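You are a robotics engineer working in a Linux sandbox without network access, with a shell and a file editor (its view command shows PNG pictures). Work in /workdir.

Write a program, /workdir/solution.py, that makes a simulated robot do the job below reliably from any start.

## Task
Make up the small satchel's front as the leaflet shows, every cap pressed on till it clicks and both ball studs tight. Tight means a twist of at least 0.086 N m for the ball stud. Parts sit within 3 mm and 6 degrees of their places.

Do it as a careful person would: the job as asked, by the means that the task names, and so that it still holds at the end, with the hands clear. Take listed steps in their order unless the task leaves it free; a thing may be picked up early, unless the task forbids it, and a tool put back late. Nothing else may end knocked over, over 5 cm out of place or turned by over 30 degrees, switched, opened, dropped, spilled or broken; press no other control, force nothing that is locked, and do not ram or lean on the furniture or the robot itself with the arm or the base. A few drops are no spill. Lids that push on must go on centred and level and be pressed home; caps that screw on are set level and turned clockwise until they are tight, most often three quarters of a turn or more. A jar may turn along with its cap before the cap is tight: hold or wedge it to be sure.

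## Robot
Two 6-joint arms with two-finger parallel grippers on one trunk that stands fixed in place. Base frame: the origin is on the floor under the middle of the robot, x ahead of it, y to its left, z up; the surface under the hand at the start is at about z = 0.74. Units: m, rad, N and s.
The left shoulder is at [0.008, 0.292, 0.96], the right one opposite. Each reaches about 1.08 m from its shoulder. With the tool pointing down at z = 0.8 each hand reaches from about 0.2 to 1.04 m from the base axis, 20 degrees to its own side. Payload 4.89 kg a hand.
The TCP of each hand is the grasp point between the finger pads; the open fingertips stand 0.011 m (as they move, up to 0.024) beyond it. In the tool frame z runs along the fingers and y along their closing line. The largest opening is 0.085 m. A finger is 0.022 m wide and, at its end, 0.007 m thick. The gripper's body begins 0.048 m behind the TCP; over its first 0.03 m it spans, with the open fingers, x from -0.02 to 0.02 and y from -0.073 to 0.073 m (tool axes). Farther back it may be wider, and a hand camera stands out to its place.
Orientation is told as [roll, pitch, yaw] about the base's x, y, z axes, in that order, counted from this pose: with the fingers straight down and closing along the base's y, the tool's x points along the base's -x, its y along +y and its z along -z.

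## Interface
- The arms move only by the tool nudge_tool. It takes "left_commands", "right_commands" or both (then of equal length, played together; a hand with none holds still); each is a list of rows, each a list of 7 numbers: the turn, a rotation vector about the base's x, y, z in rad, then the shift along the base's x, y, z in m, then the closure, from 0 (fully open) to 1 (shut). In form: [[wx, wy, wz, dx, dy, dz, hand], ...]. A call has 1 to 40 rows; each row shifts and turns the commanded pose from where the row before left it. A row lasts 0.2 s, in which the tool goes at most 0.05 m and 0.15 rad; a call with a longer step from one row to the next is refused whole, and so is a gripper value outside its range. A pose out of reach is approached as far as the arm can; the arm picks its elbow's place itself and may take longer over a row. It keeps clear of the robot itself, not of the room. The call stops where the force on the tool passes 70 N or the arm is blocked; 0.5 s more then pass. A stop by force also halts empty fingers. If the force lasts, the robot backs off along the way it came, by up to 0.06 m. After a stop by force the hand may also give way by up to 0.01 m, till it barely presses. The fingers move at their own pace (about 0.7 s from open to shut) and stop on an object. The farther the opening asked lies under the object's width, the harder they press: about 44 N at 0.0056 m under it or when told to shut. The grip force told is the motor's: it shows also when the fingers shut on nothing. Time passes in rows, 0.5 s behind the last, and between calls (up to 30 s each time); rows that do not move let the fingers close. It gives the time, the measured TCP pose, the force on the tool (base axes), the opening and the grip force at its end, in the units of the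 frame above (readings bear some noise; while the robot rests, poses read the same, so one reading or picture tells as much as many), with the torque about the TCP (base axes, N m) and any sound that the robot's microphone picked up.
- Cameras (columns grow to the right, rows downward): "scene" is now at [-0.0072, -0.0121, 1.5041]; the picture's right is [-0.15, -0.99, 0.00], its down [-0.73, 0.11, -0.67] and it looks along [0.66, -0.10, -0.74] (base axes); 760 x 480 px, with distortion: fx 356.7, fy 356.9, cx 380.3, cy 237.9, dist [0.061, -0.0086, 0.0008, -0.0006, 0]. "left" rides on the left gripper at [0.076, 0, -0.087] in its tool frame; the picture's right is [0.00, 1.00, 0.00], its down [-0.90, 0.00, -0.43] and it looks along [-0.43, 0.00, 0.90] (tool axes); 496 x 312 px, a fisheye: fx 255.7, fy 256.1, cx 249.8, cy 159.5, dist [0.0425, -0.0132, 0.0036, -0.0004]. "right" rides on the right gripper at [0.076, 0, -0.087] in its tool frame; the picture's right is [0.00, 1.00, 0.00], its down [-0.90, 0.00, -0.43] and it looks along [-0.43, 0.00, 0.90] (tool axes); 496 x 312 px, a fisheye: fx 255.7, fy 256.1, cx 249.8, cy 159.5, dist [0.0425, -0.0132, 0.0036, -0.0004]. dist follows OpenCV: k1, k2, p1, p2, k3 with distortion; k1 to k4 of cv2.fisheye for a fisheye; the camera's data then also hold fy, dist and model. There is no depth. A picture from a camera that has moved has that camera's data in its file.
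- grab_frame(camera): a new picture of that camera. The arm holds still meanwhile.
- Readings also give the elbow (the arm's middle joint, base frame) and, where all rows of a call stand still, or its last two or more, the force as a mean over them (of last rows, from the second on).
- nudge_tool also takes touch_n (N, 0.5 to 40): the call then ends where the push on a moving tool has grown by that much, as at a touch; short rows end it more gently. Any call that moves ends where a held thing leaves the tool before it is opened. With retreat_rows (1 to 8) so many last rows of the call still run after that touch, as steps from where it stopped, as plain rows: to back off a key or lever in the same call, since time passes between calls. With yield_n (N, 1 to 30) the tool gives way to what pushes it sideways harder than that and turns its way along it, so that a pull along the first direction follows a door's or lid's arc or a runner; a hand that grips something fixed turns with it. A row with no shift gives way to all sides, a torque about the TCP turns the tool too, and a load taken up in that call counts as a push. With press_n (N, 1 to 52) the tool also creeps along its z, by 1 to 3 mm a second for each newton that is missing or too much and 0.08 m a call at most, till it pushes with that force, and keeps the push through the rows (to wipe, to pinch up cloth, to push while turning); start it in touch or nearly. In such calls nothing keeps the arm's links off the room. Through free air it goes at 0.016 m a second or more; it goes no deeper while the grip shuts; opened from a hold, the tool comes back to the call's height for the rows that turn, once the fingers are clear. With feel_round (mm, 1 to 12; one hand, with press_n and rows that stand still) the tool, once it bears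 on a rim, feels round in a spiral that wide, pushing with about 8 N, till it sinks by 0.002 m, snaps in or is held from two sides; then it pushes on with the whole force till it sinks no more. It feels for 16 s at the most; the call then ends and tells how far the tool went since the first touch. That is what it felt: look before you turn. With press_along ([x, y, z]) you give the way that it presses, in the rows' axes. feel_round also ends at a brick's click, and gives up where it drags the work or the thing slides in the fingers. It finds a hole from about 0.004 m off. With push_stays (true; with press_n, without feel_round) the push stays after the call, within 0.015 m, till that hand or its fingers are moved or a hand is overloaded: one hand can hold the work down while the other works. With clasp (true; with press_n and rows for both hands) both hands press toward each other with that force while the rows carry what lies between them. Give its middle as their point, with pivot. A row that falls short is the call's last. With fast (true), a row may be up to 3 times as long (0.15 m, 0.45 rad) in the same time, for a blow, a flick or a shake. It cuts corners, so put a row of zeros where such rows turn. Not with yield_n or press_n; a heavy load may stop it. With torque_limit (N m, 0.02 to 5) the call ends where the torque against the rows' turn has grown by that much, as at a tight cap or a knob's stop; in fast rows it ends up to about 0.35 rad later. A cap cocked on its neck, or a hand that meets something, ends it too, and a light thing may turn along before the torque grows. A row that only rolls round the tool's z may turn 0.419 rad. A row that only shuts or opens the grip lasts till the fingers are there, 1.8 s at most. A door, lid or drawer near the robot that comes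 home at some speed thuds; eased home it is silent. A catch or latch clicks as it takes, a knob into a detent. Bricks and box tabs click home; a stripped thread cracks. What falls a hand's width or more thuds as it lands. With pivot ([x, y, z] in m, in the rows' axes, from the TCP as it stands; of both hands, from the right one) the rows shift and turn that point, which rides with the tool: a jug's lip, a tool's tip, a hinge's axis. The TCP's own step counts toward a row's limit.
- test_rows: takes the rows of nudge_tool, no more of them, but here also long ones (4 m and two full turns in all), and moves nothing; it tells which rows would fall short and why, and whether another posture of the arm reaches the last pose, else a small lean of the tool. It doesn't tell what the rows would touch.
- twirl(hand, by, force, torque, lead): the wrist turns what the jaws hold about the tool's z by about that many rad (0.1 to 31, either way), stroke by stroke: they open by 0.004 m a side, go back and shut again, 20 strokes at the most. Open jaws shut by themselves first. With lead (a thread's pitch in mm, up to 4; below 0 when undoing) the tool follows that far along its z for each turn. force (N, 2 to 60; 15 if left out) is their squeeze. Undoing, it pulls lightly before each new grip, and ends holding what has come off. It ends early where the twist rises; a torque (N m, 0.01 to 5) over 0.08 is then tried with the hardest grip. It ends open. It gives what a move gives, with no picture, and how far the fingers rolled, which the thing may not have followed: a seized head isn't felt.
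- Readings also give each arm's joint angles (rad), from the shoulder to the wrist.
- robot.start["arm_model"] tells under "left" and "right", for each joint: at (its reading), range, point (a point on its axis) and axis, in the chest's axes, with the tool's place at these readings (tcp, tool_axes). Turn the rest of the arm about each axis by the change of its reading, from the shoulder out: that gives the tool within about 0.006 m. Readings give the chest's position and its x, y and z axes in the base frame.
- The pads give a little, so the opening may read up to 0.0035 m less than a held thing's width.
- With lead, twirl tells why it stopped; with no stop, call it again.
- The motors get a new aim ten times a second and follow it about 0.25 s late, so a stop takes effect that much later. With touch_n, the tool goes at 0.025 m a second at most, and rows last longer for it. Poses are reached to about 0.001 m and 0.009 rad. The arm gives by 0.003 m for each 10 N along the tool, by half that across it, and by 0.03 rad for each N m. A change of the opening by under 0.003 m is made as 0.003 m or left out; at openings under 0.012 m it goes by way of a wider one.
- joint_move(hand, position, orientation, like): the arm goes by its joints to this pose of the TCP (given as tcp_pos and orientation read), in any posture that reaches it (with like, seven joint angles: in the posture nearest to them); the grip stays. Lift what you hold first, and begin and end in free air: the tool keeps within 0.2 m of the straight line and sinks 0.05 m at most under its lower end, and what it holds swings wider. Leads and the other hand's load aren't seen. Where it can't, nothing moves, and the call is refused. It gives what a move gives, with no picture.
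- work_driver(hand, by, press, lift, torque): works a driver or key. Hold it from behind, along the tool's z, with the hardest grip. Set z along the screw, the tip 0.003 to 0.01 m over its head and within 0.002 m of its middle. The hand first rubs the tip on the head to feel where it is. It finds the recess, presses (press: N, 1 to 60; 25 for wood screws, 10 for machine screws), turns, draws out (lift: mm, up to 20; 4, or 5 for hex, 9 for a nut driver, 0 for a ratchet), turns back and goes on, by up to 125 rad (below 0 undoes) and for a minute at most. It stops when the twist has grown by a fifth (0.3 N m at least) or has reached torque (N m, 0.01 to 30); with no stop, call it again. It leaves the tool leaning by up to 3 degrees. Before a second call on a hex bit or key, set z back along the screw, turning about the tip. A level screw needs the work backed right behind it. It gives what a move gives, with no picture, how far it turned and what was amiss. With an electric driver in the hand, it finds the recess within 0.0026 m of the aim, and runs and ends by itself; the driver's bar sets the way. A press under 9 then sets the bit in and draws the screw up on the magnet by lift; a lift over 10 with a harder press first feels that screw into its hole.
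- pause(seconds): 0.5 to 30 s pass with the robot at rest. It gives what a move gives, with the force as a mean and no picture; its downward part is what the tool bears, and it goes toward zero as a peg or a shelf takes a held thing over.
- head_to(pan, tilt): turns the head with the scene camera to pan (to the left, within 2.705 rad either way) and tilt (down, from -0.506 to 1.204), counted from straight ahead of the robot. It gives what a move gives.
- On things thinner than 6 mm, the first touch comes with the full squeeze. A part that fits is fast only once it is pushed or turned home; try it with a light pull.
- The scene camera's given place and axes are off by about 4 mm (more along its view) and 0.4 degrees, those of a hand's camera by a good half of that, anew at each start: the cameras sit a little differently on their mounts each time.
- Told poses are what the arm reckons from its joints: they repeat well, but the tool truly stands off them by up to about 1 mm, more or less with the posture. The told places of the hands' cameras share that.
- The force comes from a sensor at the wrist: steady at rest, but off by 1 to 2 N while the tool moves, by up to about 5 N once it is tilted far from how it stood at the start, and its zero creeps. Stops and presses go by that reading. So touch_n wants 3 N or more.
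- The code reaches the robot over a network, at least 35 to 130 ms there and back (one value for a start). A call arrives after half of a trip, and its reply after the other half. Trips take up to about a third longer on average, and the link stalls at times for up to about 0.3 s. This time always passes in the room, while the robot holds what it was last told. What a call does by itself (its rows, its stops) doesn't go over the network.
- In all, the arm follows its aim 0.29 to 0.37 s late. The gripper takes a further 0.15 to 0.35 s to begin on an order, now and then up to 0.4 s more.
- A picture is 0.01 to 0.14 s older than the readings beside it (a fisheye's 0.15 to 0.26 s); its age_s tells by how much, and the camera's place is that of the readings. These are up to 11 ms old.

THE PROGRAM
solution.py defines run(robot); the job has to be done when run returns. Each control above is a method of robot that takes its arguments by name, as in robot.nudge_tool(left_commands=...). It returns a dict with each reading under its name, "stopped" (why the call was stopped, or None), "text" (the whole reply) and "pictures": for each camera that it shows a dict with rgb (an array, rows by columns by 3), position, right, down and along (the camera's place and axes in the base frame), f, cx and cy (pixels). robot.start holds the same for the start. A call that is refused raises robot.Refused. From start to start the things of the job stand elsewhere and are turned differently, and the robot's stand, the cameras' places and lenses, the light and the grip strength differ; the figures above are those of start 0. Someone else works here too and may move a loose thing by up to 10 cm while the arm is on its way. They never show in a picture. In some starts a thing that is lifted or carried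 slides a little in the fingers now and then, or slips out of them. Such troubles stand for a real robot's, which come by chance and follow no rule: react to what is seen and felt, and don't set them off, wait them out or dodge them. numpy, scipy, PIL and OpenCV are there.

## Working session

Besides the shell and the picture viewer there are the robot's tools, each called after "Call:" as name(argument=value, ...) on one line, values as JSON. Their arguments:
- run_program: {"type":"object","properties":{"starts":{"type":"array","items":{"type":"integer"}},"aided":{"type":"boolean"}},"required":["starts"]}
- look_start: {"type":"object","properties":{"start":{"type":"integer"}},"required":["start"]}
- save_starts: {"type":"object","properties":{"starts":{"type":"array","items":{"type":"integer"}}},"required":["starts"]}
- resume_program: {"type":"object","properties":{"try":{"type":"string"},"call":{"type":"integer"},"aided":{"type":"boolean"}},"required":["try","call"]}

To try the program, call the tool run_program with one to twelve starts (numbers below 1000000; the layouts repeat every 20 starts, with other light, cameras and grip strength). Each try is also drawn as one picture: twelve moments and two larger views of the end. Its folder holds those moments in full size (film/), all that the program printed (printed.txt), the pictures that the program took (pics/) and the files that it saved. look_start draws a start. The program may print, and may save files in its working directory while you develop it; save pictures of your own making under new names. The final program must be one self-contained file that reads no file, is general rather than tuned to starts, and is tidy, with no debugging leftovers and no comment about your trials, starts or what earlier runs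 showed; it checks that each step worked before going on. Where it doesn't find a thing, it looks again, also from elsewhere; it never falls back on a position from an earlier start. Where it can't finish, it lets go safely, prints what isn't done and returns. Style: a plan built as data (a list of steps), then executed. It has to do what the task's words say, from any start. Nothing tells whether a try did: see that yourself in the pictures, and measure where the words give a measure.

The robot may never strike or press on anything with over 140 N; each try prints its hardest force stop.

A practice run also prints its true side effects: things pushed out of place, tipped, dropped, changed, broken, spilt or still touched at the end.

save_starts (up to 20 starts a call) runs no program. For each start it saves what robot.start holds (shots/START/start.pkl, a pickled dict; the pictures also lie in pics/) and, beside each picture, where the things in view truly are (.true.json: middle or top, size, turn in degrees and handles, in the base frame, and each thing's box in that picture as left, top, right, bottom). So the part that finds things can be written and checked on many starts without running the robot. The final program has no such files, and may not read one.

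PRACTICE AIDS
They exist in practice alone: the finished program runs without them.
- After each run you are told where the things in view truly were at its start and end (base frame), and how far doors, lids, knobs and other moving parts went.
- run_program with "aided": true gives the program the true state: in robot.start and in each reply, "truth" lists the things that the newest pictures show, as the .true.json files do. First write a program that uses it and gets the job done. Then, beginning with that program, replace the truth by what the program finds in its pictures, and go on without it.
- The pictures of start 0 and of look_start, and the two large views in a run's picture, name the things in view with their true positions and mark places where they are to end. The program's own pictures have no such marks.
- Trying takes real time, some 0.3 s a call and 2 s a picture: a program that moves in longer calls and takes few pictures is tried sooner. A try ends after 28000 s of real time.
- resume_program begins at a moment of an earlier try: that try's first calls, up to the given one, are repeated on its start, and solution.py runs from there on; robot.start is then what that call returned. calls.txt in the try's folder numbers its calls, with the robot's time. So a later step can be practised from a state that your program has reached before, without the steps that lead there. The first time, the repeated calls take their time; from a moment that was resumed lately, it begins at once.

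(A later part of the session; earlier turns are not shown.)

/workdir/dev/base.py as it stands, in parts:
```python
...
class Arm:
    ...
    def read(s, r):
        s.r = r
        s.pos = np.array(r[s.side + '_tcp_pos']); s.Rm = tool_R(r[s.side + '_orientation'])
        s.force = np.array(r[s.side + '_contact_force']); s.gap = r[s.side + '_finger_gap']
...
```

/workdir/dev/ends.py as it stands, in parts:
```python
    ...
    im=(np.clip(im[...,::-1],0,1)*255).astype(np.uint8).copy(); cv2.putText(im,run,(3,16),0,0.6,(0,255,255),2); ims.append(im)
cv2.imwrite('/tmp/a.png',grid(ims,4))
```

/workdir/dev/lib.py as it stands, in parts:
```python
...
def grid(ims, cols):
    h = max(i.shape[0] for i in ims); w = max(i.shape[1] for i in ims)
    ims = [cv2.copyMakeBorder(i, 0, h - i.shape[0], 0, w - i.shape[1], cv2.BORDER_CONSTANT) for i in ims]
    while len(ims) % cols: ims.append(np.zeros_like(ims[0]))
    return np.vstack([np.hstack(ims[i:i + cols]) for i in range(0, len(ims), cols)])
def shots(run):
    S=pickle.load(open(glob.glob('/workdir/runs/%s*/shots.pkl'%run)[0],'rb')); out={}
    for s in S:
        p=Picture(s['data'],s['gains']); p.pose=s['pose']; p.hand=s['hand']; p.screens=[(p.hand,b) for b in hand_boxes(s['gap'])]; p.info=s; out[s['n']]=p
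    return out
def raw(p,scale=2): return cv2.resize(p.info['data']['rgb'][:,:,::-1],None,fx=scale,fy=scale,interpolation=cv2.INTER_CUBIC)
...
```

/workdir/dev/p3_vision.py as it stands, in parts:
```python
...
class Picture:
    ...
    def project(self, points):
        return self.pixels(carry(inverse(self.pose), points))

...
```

```bash
cd /workdir; awk '/====== 17/,0' runs/030_start68/log.txt | cut -c1-200 | head -150
```

```text
[ 281  523.9 p67]  ====== 17 press the rivet cap at (89.2, 48.1) mm cpu 105 real 1022
[ 281  523.9 p67]  =choose Move right rivet cap(579.6 -424.9 748.0 y-0.0 t0.0) s0.32 c2.6 hand(580.6 -426.0 774.1 y-45.0 t12.0) -> (628.8 -149.7 816.1 y14.9 t12.0) final cpu 105
[ 281  523.9 p67]  pick Move right rivet cap(579.6 -424.9 748.0 y-0.0 t0.0) s0.32 c2.6 hand(580.6 -426.0 774.1 y-45.0 t12.0) -> (628.8 -149.7 816.1 y14.9 t12.0) final
[ 283  529.4 p68]   judged in spotted rivet cap(583.6 -427.1 748.2 y0.0 t0.0) s0.47 col 1.00 d [ 3.97 -2.19  0.18 -0.   -0.    0.  ]
[ 285  532.7 p68]   =feel 0.1 xy [ 0.23 -0.42] F[ 0.7 -0.7  1.3] (4,)
[ 286  534.9 p68]   =set_gap asked 7.8 gap 13.7 grip 26 F[-0.3 -0.4  0.6]
[ 287  536.4 p68]  put_on press the rivet cap at (89.2, 48.1) mm (89.2 48.1 8.0 y150.0 t0.0)
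[ 290  540.9 p69]    judged in check_load rivet cap(629.0 -150.6 801.5 y59.8 t0.2) s0.37 col 1.00 d [ 0.51 -0.21  0.02  0.    0.   -0.  ]
[ 290  540.9 p69]    judged in check_load rivet cap(630.6 -152.0 801.6 y59.8 t0.2) s0.41 col 1.00 d [ 2.07 -1.6   0.12  0.   -0.    0.  ]
[ 290  540.9 p69]   =check_load gap 13.7 grip 26 load (-6.7 -0.3 -25.3 y44.4 t12.0)
[ 290  540.9 p69]   =check_satchel True (579.8 -60.6 782.0 y-90.2 t0.0)
[ 292  544.8 p69]   =feel 1.2 xy [-0.01  0.22] F[0.6 0.4 2. ] (4,)
[ 293  547.0 p69]  =feel 14.0 xy [0. 0.] F[0.6 0.4 1.9] (15, 0.0012)
[ 294  548.5 p69]  =set_gap asked 19.7 gap 19.6 grip 0 F[ 0.4 -0.5  2.5]
[ 295  550.0 p69]  press_home rivet cap(627.6 -150.0 790.0 y-90.2 t0.0) s1.00
[ 297  553.6 p69]   =feel 4.0 xy [0.27 0.09] F[-1.1 -0.4  1.5] ()
[ 298  556.3 p69]   =feel 13.6 xy [-0.2  0.5] F[-1.1  0.9  2.7] (22, 0.0012)
[ 299  557.6 p69]  !! press_home Trouble the rivet cap did not click
[ 300  559.1 p69]  =set_gap asked 36.0 gap 36.0 grip 0 F[-0.1 -0.7  0.3]
[ 301  560.2 p69]  search rivet cap [ 628.08 -150.37  845.18]
[ 307  567.9 p72]   =strays cpu 112
          rivet cap(620.8 -151.7 790.0 y-0.0 t0.0) s0.55
[ 307  567.9 p72]   inspect rivet cap(620.8 -151.7 790.0 y-0.0 t0.0) s0.55
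[ 313  580.3 p75]    =strays cpu 116
          rivet cap(619.3 -151.5 795.8 y0.0 t0.0) s0.64
[ 313  580.3 p75]  =choose Move right rivet cap(619.3 -151.5 795.8 y0.0 t0.0) s0.64 c0.0 hand(619.3 -151.5 821.1 y0.0 t0.0) -> (627.6 -150.0 815.3 y-0.2 t0.0) final cpu 116
[ 313  580.3 p75]  pick Move right rivet cap(619.3 -151.5 795.8 y0.0 t0.0) s0.64 c0.0 hand(619.3 -151.5 821.1 y0.0 t0.0) -> (627.6 -150.0 815.3 y-0.2 t0.0) final
[ 315  585.9 p76]   judged in spotted rivet cap(619.3 -150.9 795.9 y0.0 t0.0) s0.83 col 1.00 d [-0.02  0.63  0.09 -0.   -0.    0.  ]
[ 318  590.7 p76]   =feel -0.3 xy [-0.53  0.04] F[ 0.2 -0.3  0.2] (4,)
[ 319  592.6 p76]   =set_gap asked 7.8 gap 4.8 grip 8 F[ 0.2 -1.6  6.4]
[ 319  592.6 p76]  !! pick Trouble the fingers did not get round the rivet cap
[ 320  595.0 p76]  =set_gap asked 10.8 gap 10.8 grip 0 F[-0.5 -0.2 -0.3]
[ 321  596.3 p76]  search rivet cap [ 619.86 -151.16  824.06]
[ 327  604.0 p79]   =strays cpu 124
          rivet cap(622.3 -153.2 790.0 y0.0 t0.0) s0.53
          rivet cap(720.4 -348.4 745.0 y0.0 t0.0) s0.17
[ 327  604.0 p79]   inspect rivet cap(622.3 -153.2 790.0 y0.0 t0.0) s0.53
[ 333  618.0 p82]    =strays cpu 128
          rivet cap(621.9 -153.0 793.3 y-0.0 t0.0) s0.65
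[ 333  618.0 p82]  =choose Move right rivet cap(621.9 -153.0 793.3 y-0.0 t0.0) s0.65 c0.1 hand(621.9 -153.0 818.6 y30.0 t0.0) -> (627.6 -150.0 815.3 y-0.2 t0.0) final cpu 128
[ 333  618.0 p82]  pick Move right rivet cap(621.9 -153.0 793.3 y-0.0 t0.0) s0.65 c0.1 hand(621.9 -153.0 818.6 y30.0 t0.0) -> (627.6 -150.0 815.3 y-0.2 t0.0) final
[ 335  624.1 p83]   judged in spotted rivet cap(621.9 -152.9 793.4 y-0.0 t0.0) s0.71 col 1.00 d [ 0.07  0.18  0.06 -0.   -0.   -0.  ]
[ 337  627.9 p83]   =feel -0.3 xy [0.02 0.21] F[0.2 0.2 0.6] (4,)
[ 338  629.6 p83]   =set_gap asked 7.8 gap 13.2 grip 17 F[0.6 0.1 0.3]
[ 339  631.1 p83]  put_on press the rivet cap at (89.2, 48.1) mm (89.2 48.1 8.0 y60.0 t0.0)
[ 341  632.8 p84]    judged in check_load rivet cap(628.9 -151.4 801.2 y-30.1 t0.2) s0.24 col 1.00 d [ 0.7  -1.29  0.   -0.    0.    0.  ]
[ 341  632.8 p84]    judged in check_load rivet cap(628.8 -152.3 801.1 y-30.1 t0.2) s0.46 col 0.95 d [ 0.55 -2.19 -0.08  0.    0.    0.  ]
[ 341  632.8 p84]   =check_load gap 13.2 grip 18 load (0.6 -2.1 -24.9 y-30.0 t0.4)
[ 341  632.8 p84]   =check_satchel True (579.6 -60.9 782.0 y-90.2 t0.0)
[ 344  637.9 p84]   =feel 4.5 xy [-0.4   0.19] F[-0.3 -0.7  0.6] (4,)
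[ 345  640.4 p84]  =feel 10.5 xy [ 0.4 -0.5] F[-1.2 -0.7  1.6] (15, 0.0012)
[ 346  642.1 p84]  =set_gap asked 12.5 gap 12.4 grip 0 F[ 0.3  0.2 -0.7]
[ 347  643.6 p84]  press_home rivet cap(627.4 -150.2 790.0 y-90.2 t0.0) s1.00
[ 350  648.3 p84]   =feel -0.8 xy [-0.07 -0.13] F[-0.3 -0.2  0.6] ()
[ 351  650.9 p84]   =feel 13.2 xy [0.2 0. ] F[-1.3 -0.7  1.1] (22, 0.0012)
[ 352  652.2 p84]  !! press_home Trouble the rivet cap did not click
[ 353  653.5 p84]  =set_gap asked 36.0 gap 36.0 grip 0 F[ 0.1 -0.5  0.1]
[ 354  654.6 p84]  search rivet cap [ 627.32 -150.26  845.53]
[ 360  663.5 p87]   =strays cpu 136
          rivet cap(573.7 -139.4 788.9 y-92.0 t90.0) s0.48
          rivet cap(659.3 -155.9 754.2 y68.7 t90.0) s0.43
[ 360  663.5 p87]   inspect rivet cap(573.7 -139.4 788.9 y-92.0 t90.0) s0.48
[ 366  677.2 p90]    =strays cpu 140
          rivet cap(573.1 -139.6 788.9 y-94.7 t90.0) s0.53
[ 366  677.2 p90]  !! choose Trouble no rivet cap lies where a hand can take it
[ 366  677.2 p90]  search rivet cap [ 566.61 -135.39  863.94]
[ 372  687.8 p93]   =strays cpu 148
          rivet cap(573.1 -139.5 788.9 y-95.5 t90.0) s0.50
          rivet cap(708.2 -345.3 760.5 y14.7 t90.0) s0.23
[ 372  687.8 p93]   inspect rivet cap(573.1 -139.5 788.9 y-95.5 t90.0) s0.50
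[ 378  701.5 p96]    =strays cpu 152
          rivet cap(573.2 -139.8 788.9 y-93.6 t90.0) s0.45
[ 378  701.5 p96]  !! choose Trouble no rivet cap lies where a hand can take it
[ 378  701.5 p96]  search rivet cap [ 566.52 -135.1   863.89]
[ 384  712.1 p99]   =strays cpu 159
          rivet cap(708.7 -346.0 760.2 y15.0 t90.0) s0.21
[ 384  712.1 p99]   inspect rivet cap(708.7 -346.0 760.2 y15.0 t90.0) s0.21
[ 390  725.5 p102]    =strays cpu 161
[ 396  733.7 p105]   =strays cpu 169
          rivet cap(835.3 -60.8 767.7 y-0.0 t0.0) s0.18
[ 396  733.7 p105]   inspect rivet cap(835.3 -60.8 767.7 y-0.0 t0.0) s0.18
[ 398  744.5 p106]    =strays cpu 175
[ 404  758.9 p109]   =strays cpu 181
          rivet cap(529.2 -113.4 796.9 y-80.9 t90.0) s0.14
[ 404  758.9 p109]   inspect rivet cap(529.2 -113.4 796.9 y-80.9 t90.0) s0.14
[ 410  770.6 p112]    =strays cpu 185
[ 416  781.3 p115]   =strays cpu 197
          rivet cap(572.4 -146.8 797.9 y84.9 t90.0) s0.34
          rivet cap(530.3 -112.6 796.9 y0.5 t90.0) s0.33
[ 416  781.3 p115]   inspect rivet cap(572.4 -146.8 797.9 y84.9 t90.0) s0.34
[ 422  800.6 p118]    =strays cpu 201
[ 422  800.6 p118]   inspect rivet cap(530.3 -112.6 796.9 y0.5 t90.0) s0.33
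[ 428  809.9 p121]    =strays cpu 204
[ 434  820.0 p124]   =strays cpu 210
          rivet cap(531.1 -118.4 792.9 y68.4 t90.0) s0.26
          rivet cap(534.0 -4.9 790.0 y-0.0 t0.0) s0.12
[ 434  820.0 p124]   inspect rivet cap(531.1 -118.4 792.9 y68.4 t90.0) s0.26
[ 440  832.6 p127]    =strays cpu 214
[ 440  832.6 p127]   inspect rivet cap(534.0 -4.9 790.0 y-0.0 t0.0) s0.12
[ 446  842.5 p130]    =strays cpu 222
[ 452  859.9 p133]   =strays cpu 227
[ 458  872.6 p136]   =strays cpu 236
          rivet cap(989.8 -272.9 797.2 y3.1 t123.1) s0.35
          rivet cap(657.3 -149.4 791.9 y-3.5 t90.0) s0.33
          rivet cap(977.7 -281.3 797.3 y175.7 t31.1) s0.31
          rivet cap(980.4 -260.5 795.6 y-112.2 t90.0) s0.31
[ 458  872.6 p136]   inspect rivet cap(989.8 -272.9 797.2 y3.1 t123.1) s0.35
[ 460  882.6 p137]    =strays cpu 236
[ 460  882.6 p137]   inspect rivet cap(657.3 -149.4 791.9 y-3.5 t90.0) s0.33
[ 466  891.3 p140]    =strays cpu 243
[ 466  891.3 p140]   inspect rivet cap(977.7 -281.3 797.3 y175.7 t31.1) s0.31
[ 469  903.6 p141]    =strays cpu 244
[ 475  916.1 p144]   =strays cpu 249
[ 483  936.6 p147]   =strays cpu 255
          rivet cap(654.8 24.4 782.9 y3.3 t90.0) s0.54
          rivet cap(654.8 -144.9 792.9 y55.0 t90.0) s0.20
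[ 483  936.6 p147]   inspect rivet cap(654.8 24.4 782.9 y3.3 t90.0) s0.54
[ 489  950.2 p150]    =strays cpu 258
[ 489  950.2 p150]   inspect rivet cap(654.8 -144.9 792.9 y55.0 t90.0) s0.20
[ 495  960.5 p153]    =strays cpu 265
[ 501  974.7 p156]   =strays cpu 271
[ 507  987.9 p159]   =strays cpu 276
          rivet cap(523.4 32.8 788.9 y16.2 t90.0) s0.15
[ 507  987.9 p159]   inspect rivet cap(523.4 32.8 788.9 y16.2 t90.0) s0.15
[ 513  999.5 p162]    =strays cpu 287
[ 518 1019.5 p164]   =strays cpu 290
[ 526 1037.8 p167]   =strays cpu 295
          rivet cap(654.0 20.5 784.2 y-10.5 t90.0) s0.57
[ 526 1037.8 p167]   inspect rivet cap(654.0 20.5 784.2 y-10.5 t90.0) s0.57
[ 532 1049.9 p170]    =strays cpu 299
[ 538 1062.0 p173]   =strays cpu 303
[ 544 1073.3 p176]   =strays cpu 313
          rivet cap(626.5 328.3 754.9 y-167.9 t90.0) s0.17
[ 544 1073.3 p176]   inspect rivet cap(626.5 328.3 754.9 y-167.9 t90.0) s0.17
[ 550 1089.7 p179]    =strays cpu 314
[ 556 1098.4 p182]   =strays cpu 320
          rivet cap(650.5 340.0 762.7 y13.4 t90.0) s0.20
[ 556 1098.4 p182]   inspect rivet cap(650.5 340.0 762.7 y13.4 t90.0) s0.20
[ 562 1111.4 p185]    =strays cpu 322
[ 562 1111.4 p185]  search rivet cap [579.57 -60.88 782.  ]
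[ 568 1120.2 p188]   =strays cpu 327
          rivet cap(475.4 161.4 761.9 y-83.1 t90.0) s0.14
          rivet cap(494.3 167.1 762.2 y-69.7 t90.0) s0.14
[ 568 1120.2 p188]   inspect rivet cap(475.4 161.4 761.9 y-83.1 t90.0) s0.14
[ 574 1132.6 p191]    =strays cpu 328
[ 574 1132.6 p191]   inspect rivet cap(494.3 167.1 762.2 y-69.7 t90.0) s0.14
[ 580 1140.1 p194]    =strays cpu 330
[ 586 1148.4 p197]   =strays cpu 337
          rivet cap(457.9 223.7 748.0 y0.0 t0.0) s0.27
          rivet cap(479.5 229.7 748.0 y-0.0 t0.0) s0.23
```

```bash
cd /workdir; cat dev/crops.py; cat dev/lib.py | head -60; cat dev/t11.py | head -60; grep -n "slipped\|!!" runs/030_start68/log.txt | head; awk '/====== 2 /,/====== 4 /' runs/030_start68/log.txt | cut -c1-200 | head -60
```

```text
exec(open('/workdir/dev/lib.py').read())
def crops(run,pics,at,half=40,k=3):
    S=shots(run); ims=[]
    for i in pics:
        p=S[i]; u,v=p.project(np.array(at)*1e-3)
        im=cv2.resize(cv2.getRectSubPix((np.clip(p.rgb*1.15,0,1)[:,:,::-1]*255).astype(np.uint8),(2*half,2*half),(float(u),float(v))),(240,240),interpolation=cv2.INTER_CUBIC)
        cv2.putText(im,'%s/%d'%(run[-3:],i),(3,14),0,0.5,(0,255,0),1); ims.append(im)
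    return ims
import pickle, glob, os, sys, json, time
for _f in sorted(glob.glob('/workdir/dev/p[0-9]_*.py')):
    exec(compile(open(_f).read(), _f, 'exec'))
np.set_printoptions(precision=2, suppress=True, linewidth=200)
def overlay(pic, items, scale=3, box=None):
    im = cv2.resize((np.clip(pic.rgb[:, :, ::-1],0,1) * 255).astype(np.uint8), None, fx=scale, fy=scale, interpolation=cv2.INTER_CUBIC)
    allp = []
    for shape, T in items:
        pts, n, found, off, w = match_edges(pic, shape, inverse(pic.pose) @ T, 1.5)
        for (u, v), o, ww in zip(pic.project(carry(T, pts)), off, w):
            c = (0, 255, 0) if ww > 0.4 and abs(o) < 0.7 else (255, 0, 255)
            cv2.circle(im, (int(round((u + .5) * scale - .5)), int(round((v + .5) * scale - .5))), 0 if scale < 5 else 1, c, -1)
            allp.append((u, v))
    if box is not None:
        cu, cv_ = (np.mean(allp, 0) if len(box) == 2 else box[2:]) if (allp or len(box) > 2) else (248, 156)
        im = cv2.getRectSubPix(im, (box[0] * scale, box[1] * scale), (float(int(cu * scale)) + .5, float(int(cv_ * scale)) + .5))
    return im
def grid(ims, cols):
    h = max(i.shape[0] for i in ims); w = max(i.shape[1] for i in ims)
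    ims = [cv2.copyMakeBorder(i, 0, h - i.shape[0], 0, w - i.shape[1], cv2.BORDER_CONSTANT) for i in ims]
    while len(ims) % cols: ims.append(np.zeros_like(ims[0]))
    return np.vstack([np.hstack(ims[i:i + cols]) for i in range(0, len(ims), cols)])
def shots(run):
    S=pickle.load(open(glob.glob('/workdir/runs/%s*/shots.pkl'%run)[0],'rb')); out={}
    for s in S:
        p=Picture(s['data'],s['gains']); p.pose=s['pose']; p.hand=s['hand']; p.screens=[(p.hand,b) for b in hand_boxes(s['gap'])]; p.info=s; out[s['n']]=p
    return out
def raw(p,scale=2): return cv2.resize(p.info['data']['rgb'][:,:,::-1],None,fx=scale,fy=scale,interpolation=cv2.INTER_CUBIC)
_d=open('/workdir/dev/debug.py').read()
class _Spy: pass
_SHAPES = {s.name: s for s in (*PART_COUNTS, SATCHEL, LEAFLET)}
exec(_d[_d.index('def _pack'):_d.index('def _trace')])
def job_at(run,k):
    f=glob.glob('/workdir/runs/%s*/'%run)[0]; j=_load(f+'job%02d.pkl'%k); j.room.overview=_load(f+'overview.pkl'); return j
exec(open('/workdir/dev/t7.py').read().split("if __name__")[0])
def case(run,calls):
    f=glob.glob('/workdir/runs/%s*/'%run)[0]; j=_load(f+'choose%04d.pkl'%calls); j.room.overview=_load(f+'overview.pkl'); j.room.failures=[]
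    return j
def draw(j,thing,extra=(),half=70,k=3,label=''):
    H=j.room.heights(thing); c=Heights.index(thing.middle); a=H.cells[c[0]-half:c[0]+half,c[1]-half:c[1]+half]
    im=cv2.applyColorMap(np.clip((a-0.735)/0.075*255,0,255).astype(np.uint8),cv2.COLORMAP_TURBO); im=cv2.resize(im,None,fx=k,fy=k,interpolation=cv2.INTER_NEAREST)
    def px(p): return ((((p[...,:2]-Heights.CORNER)/MM-c+half+.5)*k)[...,::-1]).astype(np.int32)
    for b in thing.shape.blocks: cv2.polylines(im,[cv2.convexHull(px(carry(thing.pose,b)))],True,(255,255,255),1)
    for pts in extra: cv2.polylines(im,[cv2.convexHull(px(pts))],True,(0,0,0),1)
    im=im[::-1,::-1].copy(); cv2.putText(im,label,(3,14),0,0.5,(255,255,255),1); return im
CASES=[('021_start101',65,4),('021_start101',134,5),('021_start102',119,18),('021_start103',69,10),('021_start105',150,6),('021_start107',68,10),('021_start108',150,3),('021_start109',68,4),('021_start109',85,4)]
if __name__=='__main__':
    ims=[]
    for run,calls,k in CASES:
        j=case(run,calls); t=[t for t in j.room.loose_of(PLAN[k].shape) if t.inspected][0]
        ims.append(draw(j,t,label='%s/%d %s t%.0f'%(run[-3:],calls,t.shape.name,np.degrees(tilt_of(t.pose))),half=60))
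    cv2.imwrite('pics/cases.png',grid(ims,3))
34:[  36  109.9 p14]  !! put_on Trouble a part slipped from the right hand
321:[ 299  557.6 p69]  !! press_home Trouble the rivet cap did not click
334:[ 319  592.6 p76]  !! pick Trouble the fingers did not get round the rivet cap
359:[ 352  652.2 p84]  !! press_home Trouble the rivet cap did not click
368:[ 366  677.2 p90]  !! choose Trouble no rivet cap lies where a hand can take it
376:[ 378  701.5 p96]  !! choose Trouble no rivet cap lies where a hand can take it
[  63  158.3 p23]  ====== 2 press the rivet cap at (-89.2, -44.1) mm cpu 74 real 427
[  63  158.3 p23]  =choose Move right rivet cap(584.1 -378.1 755.0 y-0.0 t0.0) s0.41 c0.0 hand(584.1 -378.1 780.3 y-0.0 t0.0) -> (535.2 27.5 811.3 y-0.1 t0.0) final cpu 77
[  63  158.3 p23]  pick Move right rivet cap(584.1 -378.1 755.0 y-0.0 t0.0) s0.41 c0.0 hand(584.1 -378.1 780.3 y-0.0 t0.0) -> (535.2 27.5 811.3 y-0.1 t0.0) final
[  65  164.8 p24]   judged in spotted rivet cap(584.7 -378.9 755.0 y0.0 t0.0) s0.62 col 1.00 d [ 0.57 -0.79 -0.01  0.    0.    0.  ]
[  67  168.2 p24]   =feel 0.0 xy [ 0.33 -0.23] F[-0.1  0.2  0.3] (4,)
[  68  170.3 p24]   =set_gap asked 7.8 gap 13.9 grip 26 F[-0.2  0.   0.6]
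[  69  171.8 p24]  put_on press the rivet cap at (-89.2, -44.1) mm (-89.2 -44.1 4.0 y90.0 t0.0)
[  72  177.0 p25]    judged in check_load rivet cap(536.0 26.9 796.7 y-0.6 t0.4) s0.61 col 1.00 d [ 0.29 -0.46 -0.01 -0.    0.    0.  ]
[  72  177.0 p25]    judged in check_load rivet cap(536.1 26.9 796.6 y-0.6 t0.4) s0.61 col 1.00 d [ 0.36 -0.47 -0.09 -0.    0.    0.  ]
[  72  177.0 p25]   =check_load gap 13.9 grip 26 load (-0.1 -0.2 -25.1 y-0.1 t0.4)
[  72  177.0 p25]   =check_satchel True (579.8 -62.2 782.0 y-90.1 t0.0)
[  73  179.4 p25]   =feel 2.0 xy [0.59 0.34] F[-0.5 -0.2  0.5] (4,)
[  74  181.3 p25]      > nudge_tool ['heard: snap'] stopped in row 7 (right hand): the force on the tool changed by as much as was asked; the commanded pose now lies on the row's line, as far along as
[  74  181.3 p25]  =feel 12.4 xy [-0.2 -0.2] F[ 0.1 -0.2  1. ] (15, 0.0012)
[  75  182.8 p25]  =set_gap asked 19.9 gap 19.9 grip 0 F[0.3 0.  0.5]
[  76  184.2 p25]  press_home rivet cap(535.8 27.1 786.0 y-90.1 t0.0) s1.00
[  76  184.2 p25]  confirm press the rivet cap at (-89.2, -44.1) mm
[  77  184.2 p26]   =check_satchel True (579.5 -62.1 782.0 y-90.1 t0.0)
[  77  184.2 p26]   judged in confirm rivet cap(535.6 27.2 786.1 y-90.1 t0.0) s0.58 col 1.00 d [ 0.02 -0.05  0.11  0.    0.   -0.  ]
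[  77  184.2 p26]  ====== 3 press the rivet cap at (89.2, -44.1) mm cpu 78 real 470
[  77  184.2 p26]  =choose Move right rivet cap(539.0 -373.5 755.0 y0.0 t0.0) s0.45 c0.0 hand(539.0 -373.5 780.3 y0.0 t0.0) -> (535.2 -151.2 811.3 y-0.1 t0.0) final cpu 80
[  77  184.2 p26]  pick Move right rivet cap(539.0 -373.5 755.0 y0.0 t0.0) s0.45 c0.0 hand(539.0 -373.5 780.3 y0.0 t0.0) -> (535.2 -151.2 811.3 y-0.1 t0.0) final
[  80  191.5 p27]   judged in spotted rivet cap(539.5 -374.3 755.0 y0.0 t0.0) s0.67 col 1.00 d [ 0.44 -0.78 -0.01  0.    0.    0.  ]
[  82  195.1 p27]   =feel 0.3 xy [0.1  0.33] F[ 0.3 -0.9  0.1] (4,)
[  83  197.2 p27]   =set_gap asked 7.8 gap 13.9 grip 26 F[ 0.1 -0.6  0.1]
[  84  198.7 p27]  put_on press the rivet cap at (89.2, -44.1) mm (89.2 -44.1 4.0 y90.0 t0.0)
[  87  202.8 p28]    judged in check_load rivet cap(535.6 -151.6 797.1 y-0.0 t0.1) s0.58 col 1.00 d [ 0.41  0.4  -0.01 -0.    0.    0.  ]
[  87  202.8 p28]    judged in check_load rivet cap(535.7 -151.6 797.0 y-0.0 t0.1) s0.59 col 1.00 d [ 0.49  0.4  -0.14 -0.    0.    0.  ]
[  87  202.8 p28]   =check_load gap 13.9 grip 26 load (0.3 -0.1 -25.3 y0.3 t0.3)
[  87  202.8 p28]   =check_satchel True (579.9 -61.2 782.0 y-90.1 t0.0)
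[  90  208.4 p28]   =feel 2.5 xy [-0.12  0.1 ] F[ 0.5 -0.5  0.6] (4,)
[  91  210.7 p28]      > nudge_tool ['heard: snap'] stopped in row 9 (right hand): the force on the tool changed by as much as was asked; the commanded pose now lies on the row's line, as far along as
[  91  210.7 p28]  =feel 11.9 xy [ 0.4 -0.2] F[ 0.2 -0.6  0.5] (15, 0.0012)
[  92  212.2 p28]  =set_gap asked 19.9 gap 19.9 grip 0 F[ 0.6 -0.7 -0.6]
[  93  213.7 p28]  press_home rivet cap(535.6 -150.3 786.0 y-90.1 t0.0) s1.00
[  93  213.7 p28]  confirm press the rivet cap at (89.2, -44.1) mm
[  94  213.7 p29]   =check_satchel True (580.0 -60.9 782.0 y-90.2 t0.0)
[  94  213.7 p29]   judged in confirm rivet cap(535.6 -150.2 786.1 y-90.2 t0.0) s0.58 col 1.00 d [-0.01 -0.23  0.1  -0.    0.   -0.  ]
[  94  213.7 p29]  ====== 4 lay the cat badge at (0, 44.5) mm cpu 81 real 519
```

View /workdir/runs/030_start62/film.png

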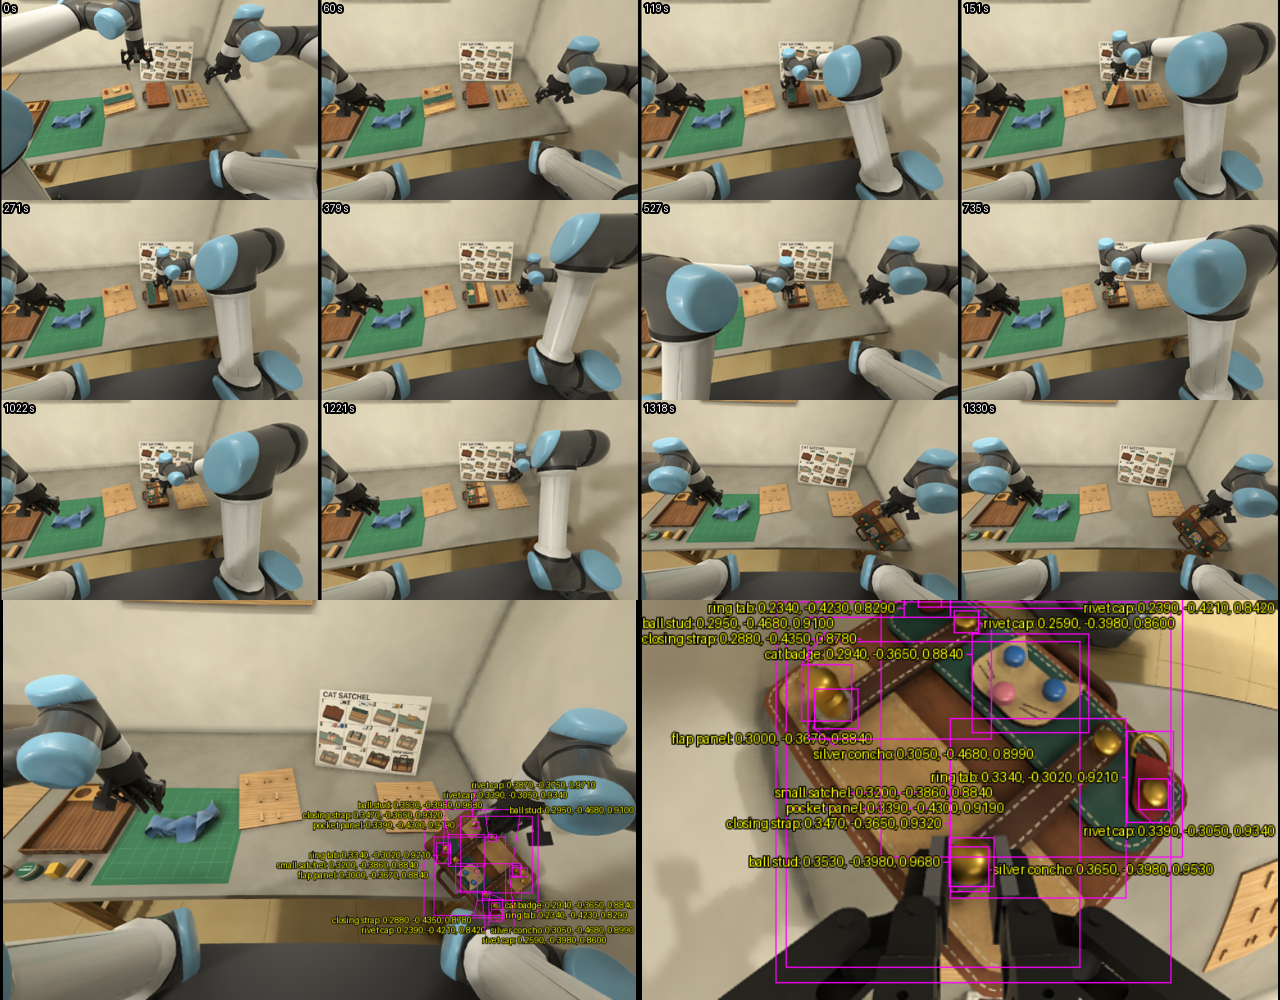

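```bash
cd /workdir; export OMP_NUM_THREADS=1 OPENBLAS_NUM_THREADS=1; sed -n '550,568p' runs/030_start62/calls.txt | cut -c1-400; ls runs/030_start62; python3 - <<'E'
exec(open('/workdir/dev/lib.py').read())
S=shots('030_start62')
ims=[]
for i in (122,123,132,133,134,135):
    im=raw(S[i],2)[150:624,250:750].copy(); cv2.putText(im,str(i),(3,20),0,0.7,(0,255,0),2); ims.append(im)
cv2.imwrite('/tmp/a.png',grid(ims,3))
S=shots('030_start68')
ims=[]
for i in (68,69,73,74,76,83,84,88,89):
    p=S[i]; at=np.array([583,-427,752] if i==68 else [627,-150,795] if i<85 else [573,-139,789])*1e-3
    u,v=p.project(at); im=cv2.resize(cv2.getRectSubPix(p.info['data']['rgb'][:,:,::-1].copy(),(130,110),(float(u),float(v))),None,fx=3.5,fy=3.5,interpolation=cv2.INTER_CUBIC); cv2.putText(im,str(i),(3,20),0,0.7,(0,255,0),2); ims.append(im)
cv2.imwrite('/tmp/b.png',grid(ims,3))
E
```

```text
550 1282.5 s grab_frame
551 1285.8 s nudge_tool
552 1286.9 s nudge_tool
553 1287.0 s grab_frame
554 1288.2 s nudge_tool
555 1290.3 s nudge_tool
556 1291.8 s nudge_tool
557 1293.3 s nudge_tool
558 1296.9 s nudge_tool
559 1298.3 s nudge_tool
560 1298.3 s grab_frame
561 1300.1 s nudge_tool
562 1301.7 s nudge_tool
563 1302.8 s nudge_tool
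564 1304.2 s nudge_tool
565 1307.0 s nudge_tool
566 1307.0 s grab_frame
567 1309.5 s nudge_tool
568 1309.6 s grab_frame
calls.txt
choose0068.pkl
choose0089.pkl
choose0333.pkl
choose0365.pkl
choose0385.pkl
choose0466.pkl
choose0514.pkl
choose0532.pkl
choose0550.pkl
film
film.png
job00.pkl
job01.pkl
job02.pkl
job03.pkl
job04.pkl
job05.pkl
job06.pkl
job07.pkl
job08.pkl
job09.pkl
job10.pkl
job11.pkl
job12.pkl
job13.pkl
job14.pkl
job15.pkl
job16.pkl
job17.pkl
job18.pkl
job19.pkl
job20.pkl
job21.pkl
log.txt
overview.pkl
pics
printed.txt
shots.pkl
solution.py
```

View /tmp/a.png

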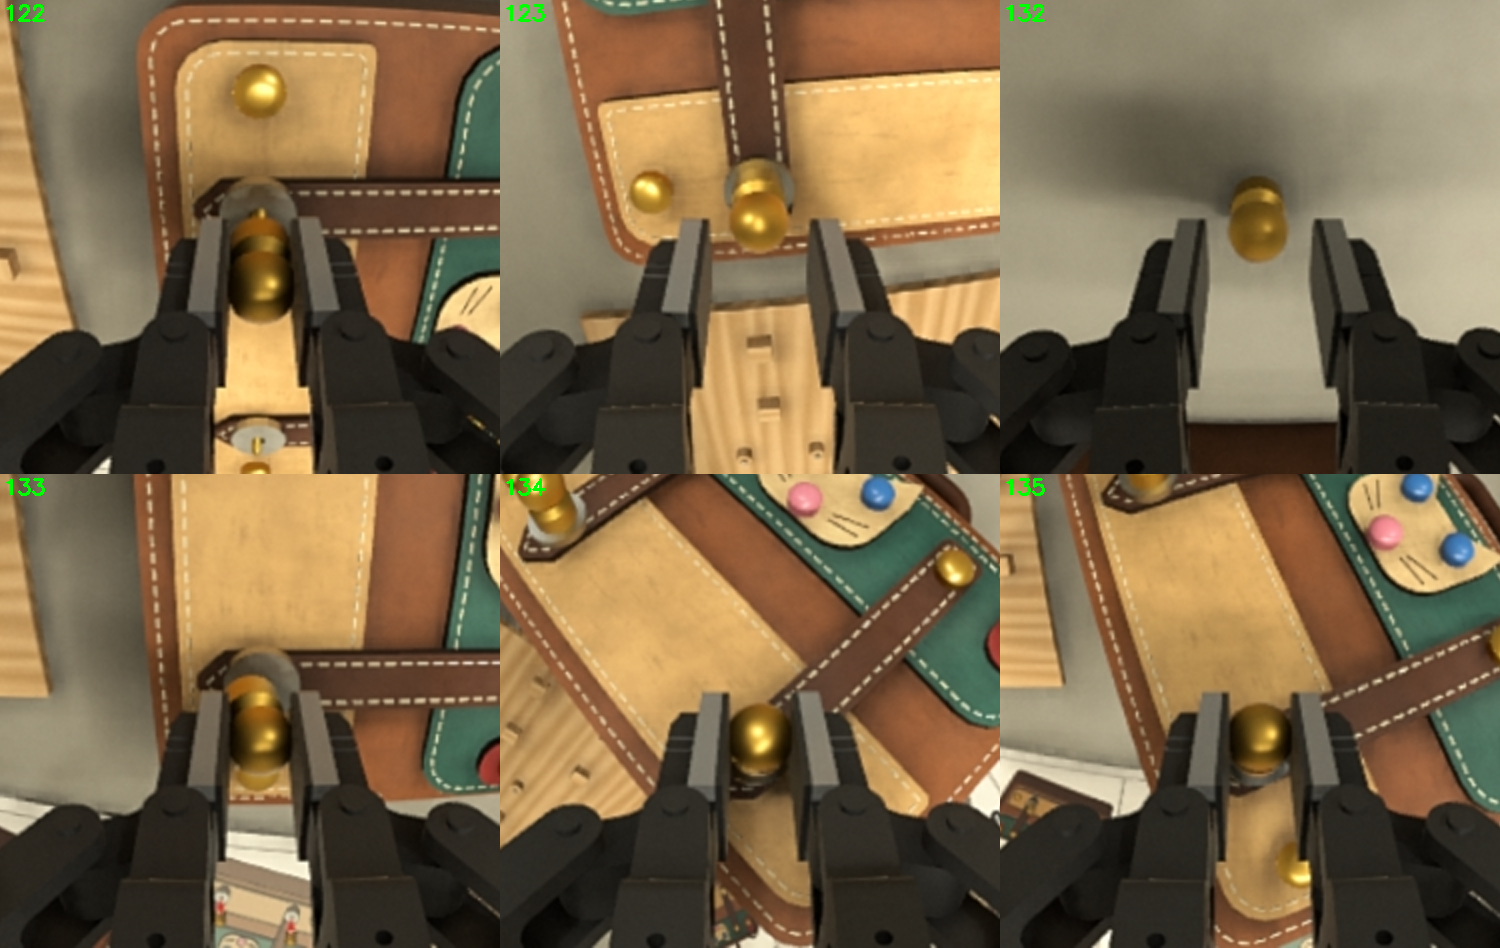

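View /tmp/b.png

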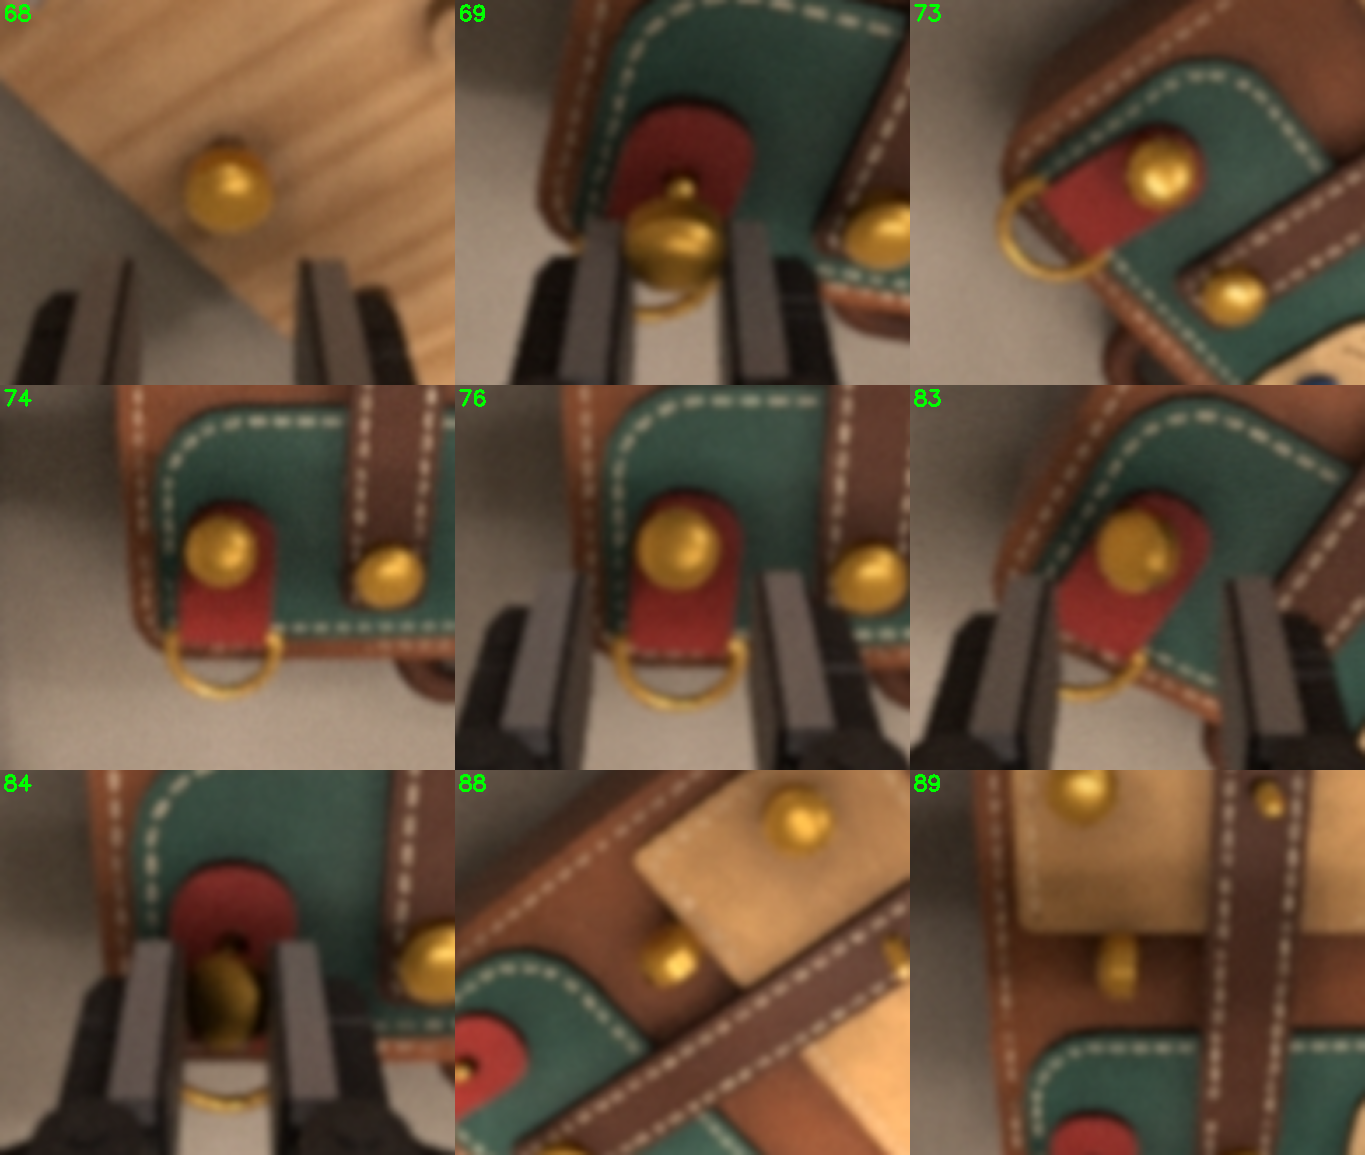

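```bash
cd /workdir; f(){ grep -n -B$3 -A$4 "$2" runs/030_start$1/log.txt | cut -c1-190; echo ----------; }; f 67 "hold nothing" 16 14; f 60 "not where it was" 5 10;  f 65 "not where it was" 7 12
```

```text
400-[ 430  944.3 p85]   inspect ball stud(506.5 -49.5 740.0 y0.0 t0.0) s1.00
401-[ 436  952.4 p88]    =strays cpu 119
402-          ball stud(507.5 -49.0 740.0 y0.0 t0.0) s0.74
403-[ 436  952.4 p88]  =choose Move right ball stud(507.5 -49.0 740.0 y0.0 t0.0) s0.74 c0.0 hand(507.5 -49.0 766.6 y0.0 t0.0) -> (662.7 -86.8 820.6 y-0.6 t0.0) final cpu 119
404-[ 436  952.4 p88]  pick Move right ball stud(507.5 -49.0 740.0 y0.0 t0.0) s0.74 c0.0 hand(507.5 -49.0 766.6 y0.0 t0.0) -> (662.7 -86.8 820.6 y-0.6 t0.0) final
405-[ 439  959.2 p89]   judged in spotted ball stud(507.2 -48.9 740.0 y-0.0 t0.0) s0.73 col 1.00 d [-0.32  0.07 -0.01 -0.    0.   -0.  ]
406-[ 445  968.8 p89]   =feel -0.4 xy [ 0.82 -0.42] F[ 0.2 -0.2  0.2] (4,)
407-[ 446  971.1 p89]   =set_gap asked 10.5 gap 16.3 grip 20 F[0.2 0.1 0.3]
408-[ 447  972.6 p89]  put_on screw the ball stud at (54.1, -44.1) mm (54.1 -44.1 12.0 y90.0 t0.0)
409-[ 450  976.5 p90]    judged in check_load ball stud(662.3 -87.5 807.0 y-0.6 t0.2) s0.51 col 1.00 d [ 0.03 -0.64 -0.08  0.   -0.    0.  ]
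410-[ 450  976.5 p90]    judged in check_load ball stud(662.9 -89.2 806.9 y-0.6 t0.2) s0.30 col 1.00 d [ 0.7  -2.31 -0.15  0.   -0.    0.  ]
411-[ 450  976.5 p90]   =check_load gap 16.3 grip 20 load (-0.8 -0.2 -26.3 y-0.2 t0.1)
412-[ 450  976.5 p90]   =check_satchel True (707.1 -32.8 782.0 y-90.7 t0.0)
413-[ 453  981.7 p90]   =feel 7.4 xy [-0.01  0.69] F[0.2 0.6 0.6] (4,)
414-[ 455  985.7 p90]  =set_gap asked 22.3 gap 22.1 grip 0 F[ 0.4  0.2 -0.1]
415-[ 456  987.2 p90]  screw_tight screw the ball stud at (54.1, -44.1) mm ball stud(662.4 -86.4 794.0 y-90.7 t0.0) s1.00
416:[ 470 1011.1 p90]      > twirl [] the jaws are shut, and hold nothing {'fingers rolled': 0.0, 'strokes': 0}
417-[ 471 1012.6 p90]  !! screw_tight Trouble the ball stud does not get tight
418-[ 472 1013.9 p90]  =set_gap asked 31.0 gap 30.7 grip 0 F[ 0.9  0.3 -0.3]
419-[ 473 1015.0 p90]  search ball stud [661.96 -86.58 854.28]
420-[ 479 1022.0 p93]   =strays cpu 126
421-          ball stud(556.1 1.8 748.2 y-47.8 t90.0) s0.61
422-[ 479 1022.0 p93]   inspect ball stud(556.1 1.8 748.2 y-47.8 t90.0) s0.61
423-[ 485 1034.4 p96]    =strays cpu 129
424-          ball stud(556.4 1.2 748.2 y-47.7 t90.0) s0.54
425-[ 485 1034.4 p96]  =choose Move right ball stud(556.4 1.2 748.2 y-47.7 t90.0) s0.54 c13.7 hand(570.6 -14.4 767.2 y132.3 t15.0) -> (511.4 -31.2 761.2 y75.0 t75.0) STAGE lean -15 part(506.
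426-[ 485 1034.4 p96]  pick Move right ball stud(556.4 1.2 748.2 y-47.7 t90.0) s0.54 c13.7 hand(570.6 -14.4 767.2 y132.3 t15.0) -> (511.4 -31.2 761.2 y75.0 t75.0) STAGE lean -15 part(506.5 -
427-[ 488 1045.9 p97]   judged in spotted ball stud(556.2 1.4 747.7 y-47.2 t90.0) s0.61 col 1.00 d [-0.2   0.21 -0.57 -0.   -0.    8.86]
428-[ 490 1049.5 p97]   =feel 0.7 xy [ 0.03 -0.01] F[ 0.2 -0.1 -0.7] (4,)
429-[ 491 1051.2 p97]   =set_gap asked 10.5 gap 16.6 grip 21 F[ 0.3 -0.2 -0.6]
430-[ 492 1052.7 p97]  set_down (506.5 -49.5 740.0 y-105.0 t0.0)
----------
301-[ 284  504.4 p62]  =choose Move right rivet cap(599.8 -570.6 748.0 y0.0 t0.0) s0.51 c2.6 hand(601.0 -571.3 774.1 y-30.0 t12.0) -> (749.4 -223.3 816.1 y18.2 t12.0) final cpu 88
302-[ 284  504.4 p62]  pick Move right rivet cap(599.8 -570.6 748.0 y0.0 t0.0) s0.51 c2.6 hand(601.0 -571.3 774.1 y-30.0 t12.0) -> (749.4 -223.3 816.1 y18.2 t12.0) final
303-[ 286  509.2 p63]   judged in spotted rivet cap(599.5 -571.6 748.0 y0.0 t0.0) s0.20 col 0.98 d [-0.25 -1.05 -0.    0.    0.    0.  ]
304-[ 286  509.2 p63]   follow_board rivet cap(599.8 -570.6 748.0 y0.0 t0.0) s0.51
305-[ 292  517.7 p66]   =follow_board False [array([670.56, 155.53, 748.  ]), array([ 661.41, -450.28,  748.  ])]
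306:[ 292  517.7 p66]  !! pick Trouble the rivet cap is not where it was
307-[ 292  517.7 p66]  search rivet cap [ 655.59 -458.26  917.3 ]
308-[ 298  524.3 p69]   =strays cpu 93
309-          rivet cap(599.6 -571.3 750.5 y-0.0 t0.0) s0.53
310-[ 298  524.3 p69]   inspect rivet cap(599.6 -571.3 750.5 y-0.0 t0.0) s0.53
311-[ 304  536.5 p72]    =strays cpu 96
312-          rivet cap(599.9 -569.1 755.0 y-0.0 t0.0) s0.64
313-[ 304  536.5 p72]  =choose Move right rivet cap(599.9 -569.1 755.0 y-0.0 t0.0) s0.64 c2.1 hand(595.8 -562.1 779.5 y-60.0 t6.0) -> (740.2 -226.3 814.5 y18.2 t6.0) final cpu 96
314-[ 304  536.5 p72]  pick Move right rivet cap(599.9 -569.1 755.0 y-0.0 t0.0) s0.64 c2.1 hand(595.8 -562.1 779.5 y-60.0 t6.0) -> (740.2 -226.3 814.5 y18.2 t6.0) final
315-[ 307  549.0 p73]   judged in spotted rivet cap(599.7 -569.3 755.0 y-0.0 t0.0) s0.75 col 1.00 d [-0.19 -0.14  0.02 -0.    0.    0.  ]
316-[ 309  552.5 p73]   =feel -0.9 xy [ 0.16 -0.65] F[ 0.9 -0.5  0.2] (4,)
----------
426-[ 437 1006.1 p92]   judged in confirm ball stud(581.1 20.1 793.2 y-92.3 t0.0) s0.52 col 1.00 d [ 0.37 -0.27 -0.75  0.    0.   -0.  ]
427-[ 437 1006.1 p92]  ====== 21 screw the ball stud at (54.1, -44.1) mm cpu 120 real 2015
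428-[ 437 1006.1 p92]  =choose Move right ball stud(785.0 -359.0 756.2 y25.6 t90.0) s0.56 c27.7 hand(798.6 -356.9 775.5 y-64.4 t0.0) -> (426.5 -49.5 767.5 y-0.0 t0.0) STAGE lean 0 part(422.5
429-[ 437 1006.1 p92]  pick Move right ball stud(785.0 -359.0 756.2 y25.6 t90.0) s0.56 c27.7 hand(798.6 -356.9 775.5 y-64.4 t0.0) -> (426.5 -49.5 767.5 y-0.0 t0.0) STAGE lean 0 part(422.5 -6
430-[ 440 1013.0 p93]   judged in spotted ball stud(783.5 -357.5 756.2 y26.5 t90.0) s0.00 col 0.00 d [-1.56  1.42 -0.   -0.    0.   15.83]
431-[ 440 1013.0 p93]   follow_board ball stud(785.0 -359.0 756.2 y25.6 t90.0) s0.56
432-[ 446 1021.4 p96]   =follow_board False [array([697.2 , 248.17, 748.  ]), array([ 713.19, -350.38,  748.  ])]
433:[ 446 1021.4 p96]  !! pick Trouble the ball stud is not where it was
434-[ 446 1021.4 p96]  search ball stud [ 706.9  -357.77  918.35]
435-[ 452 1028.8 p99]   =strays cpu 140
436-          ball stud(741.1 -385.9 756.2 y23.6 t90.0) s0.48
437-[ 452 1028.8 p99]   inspect ball stud(741.1 -385.9 756.2 y23.6 t90.0) s0.48
438-[ 458 1054.0 p102]    =strays cpu 143
439-          ball stud(739.5 -386.0 756.2 y24.8 t90.0) s0.52
440-[ 458 1054.0 p102]  =choose Move right ball stud(739.5 -386.0 756.2 y24.8 t90.0) s0.52 c28.4 hand(751.5 -380.5 775.5 y-65.2 t0.0) -> (422.5 -49.5 767.5 y-0.0 t0.0) STAGE lean 0 part(422.
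441-[ 458 1054.0 p102]  pick Move right ball stud(739.5 -386.0 756.2 y24.8 t90.0) s0.52 c28.4 hand(751.5 -380.5 775.5 y-65.2 t0.0) -> (422.5 -49.5 767.5 y-0.0 t0.0) STAGE lean 0 part(422.5 -
442-[ 460 1061.0 p103]   judged in spotted ball stud(739.6 -386.1 756.3 y23.8 t90.0) s0.50 col 1.00 d [  0.12  -0.16   0.06   0.    -0.   -17.06]
443-[ 462 1065.0 p103]   =feel -0.3 xy [0.83 0.12] F[ 0.1 -0.5  0.6] (4,)
444-[ 463 1067.0 p103]   =set_gap asked 20.3 gap 26.5 grip 36 F[ 0.  -0.4  0.7]
445-[ 464 1068.6 p103]  set_down (422.5 -62.7 748.2 y90.0 t90.0)
----------
```

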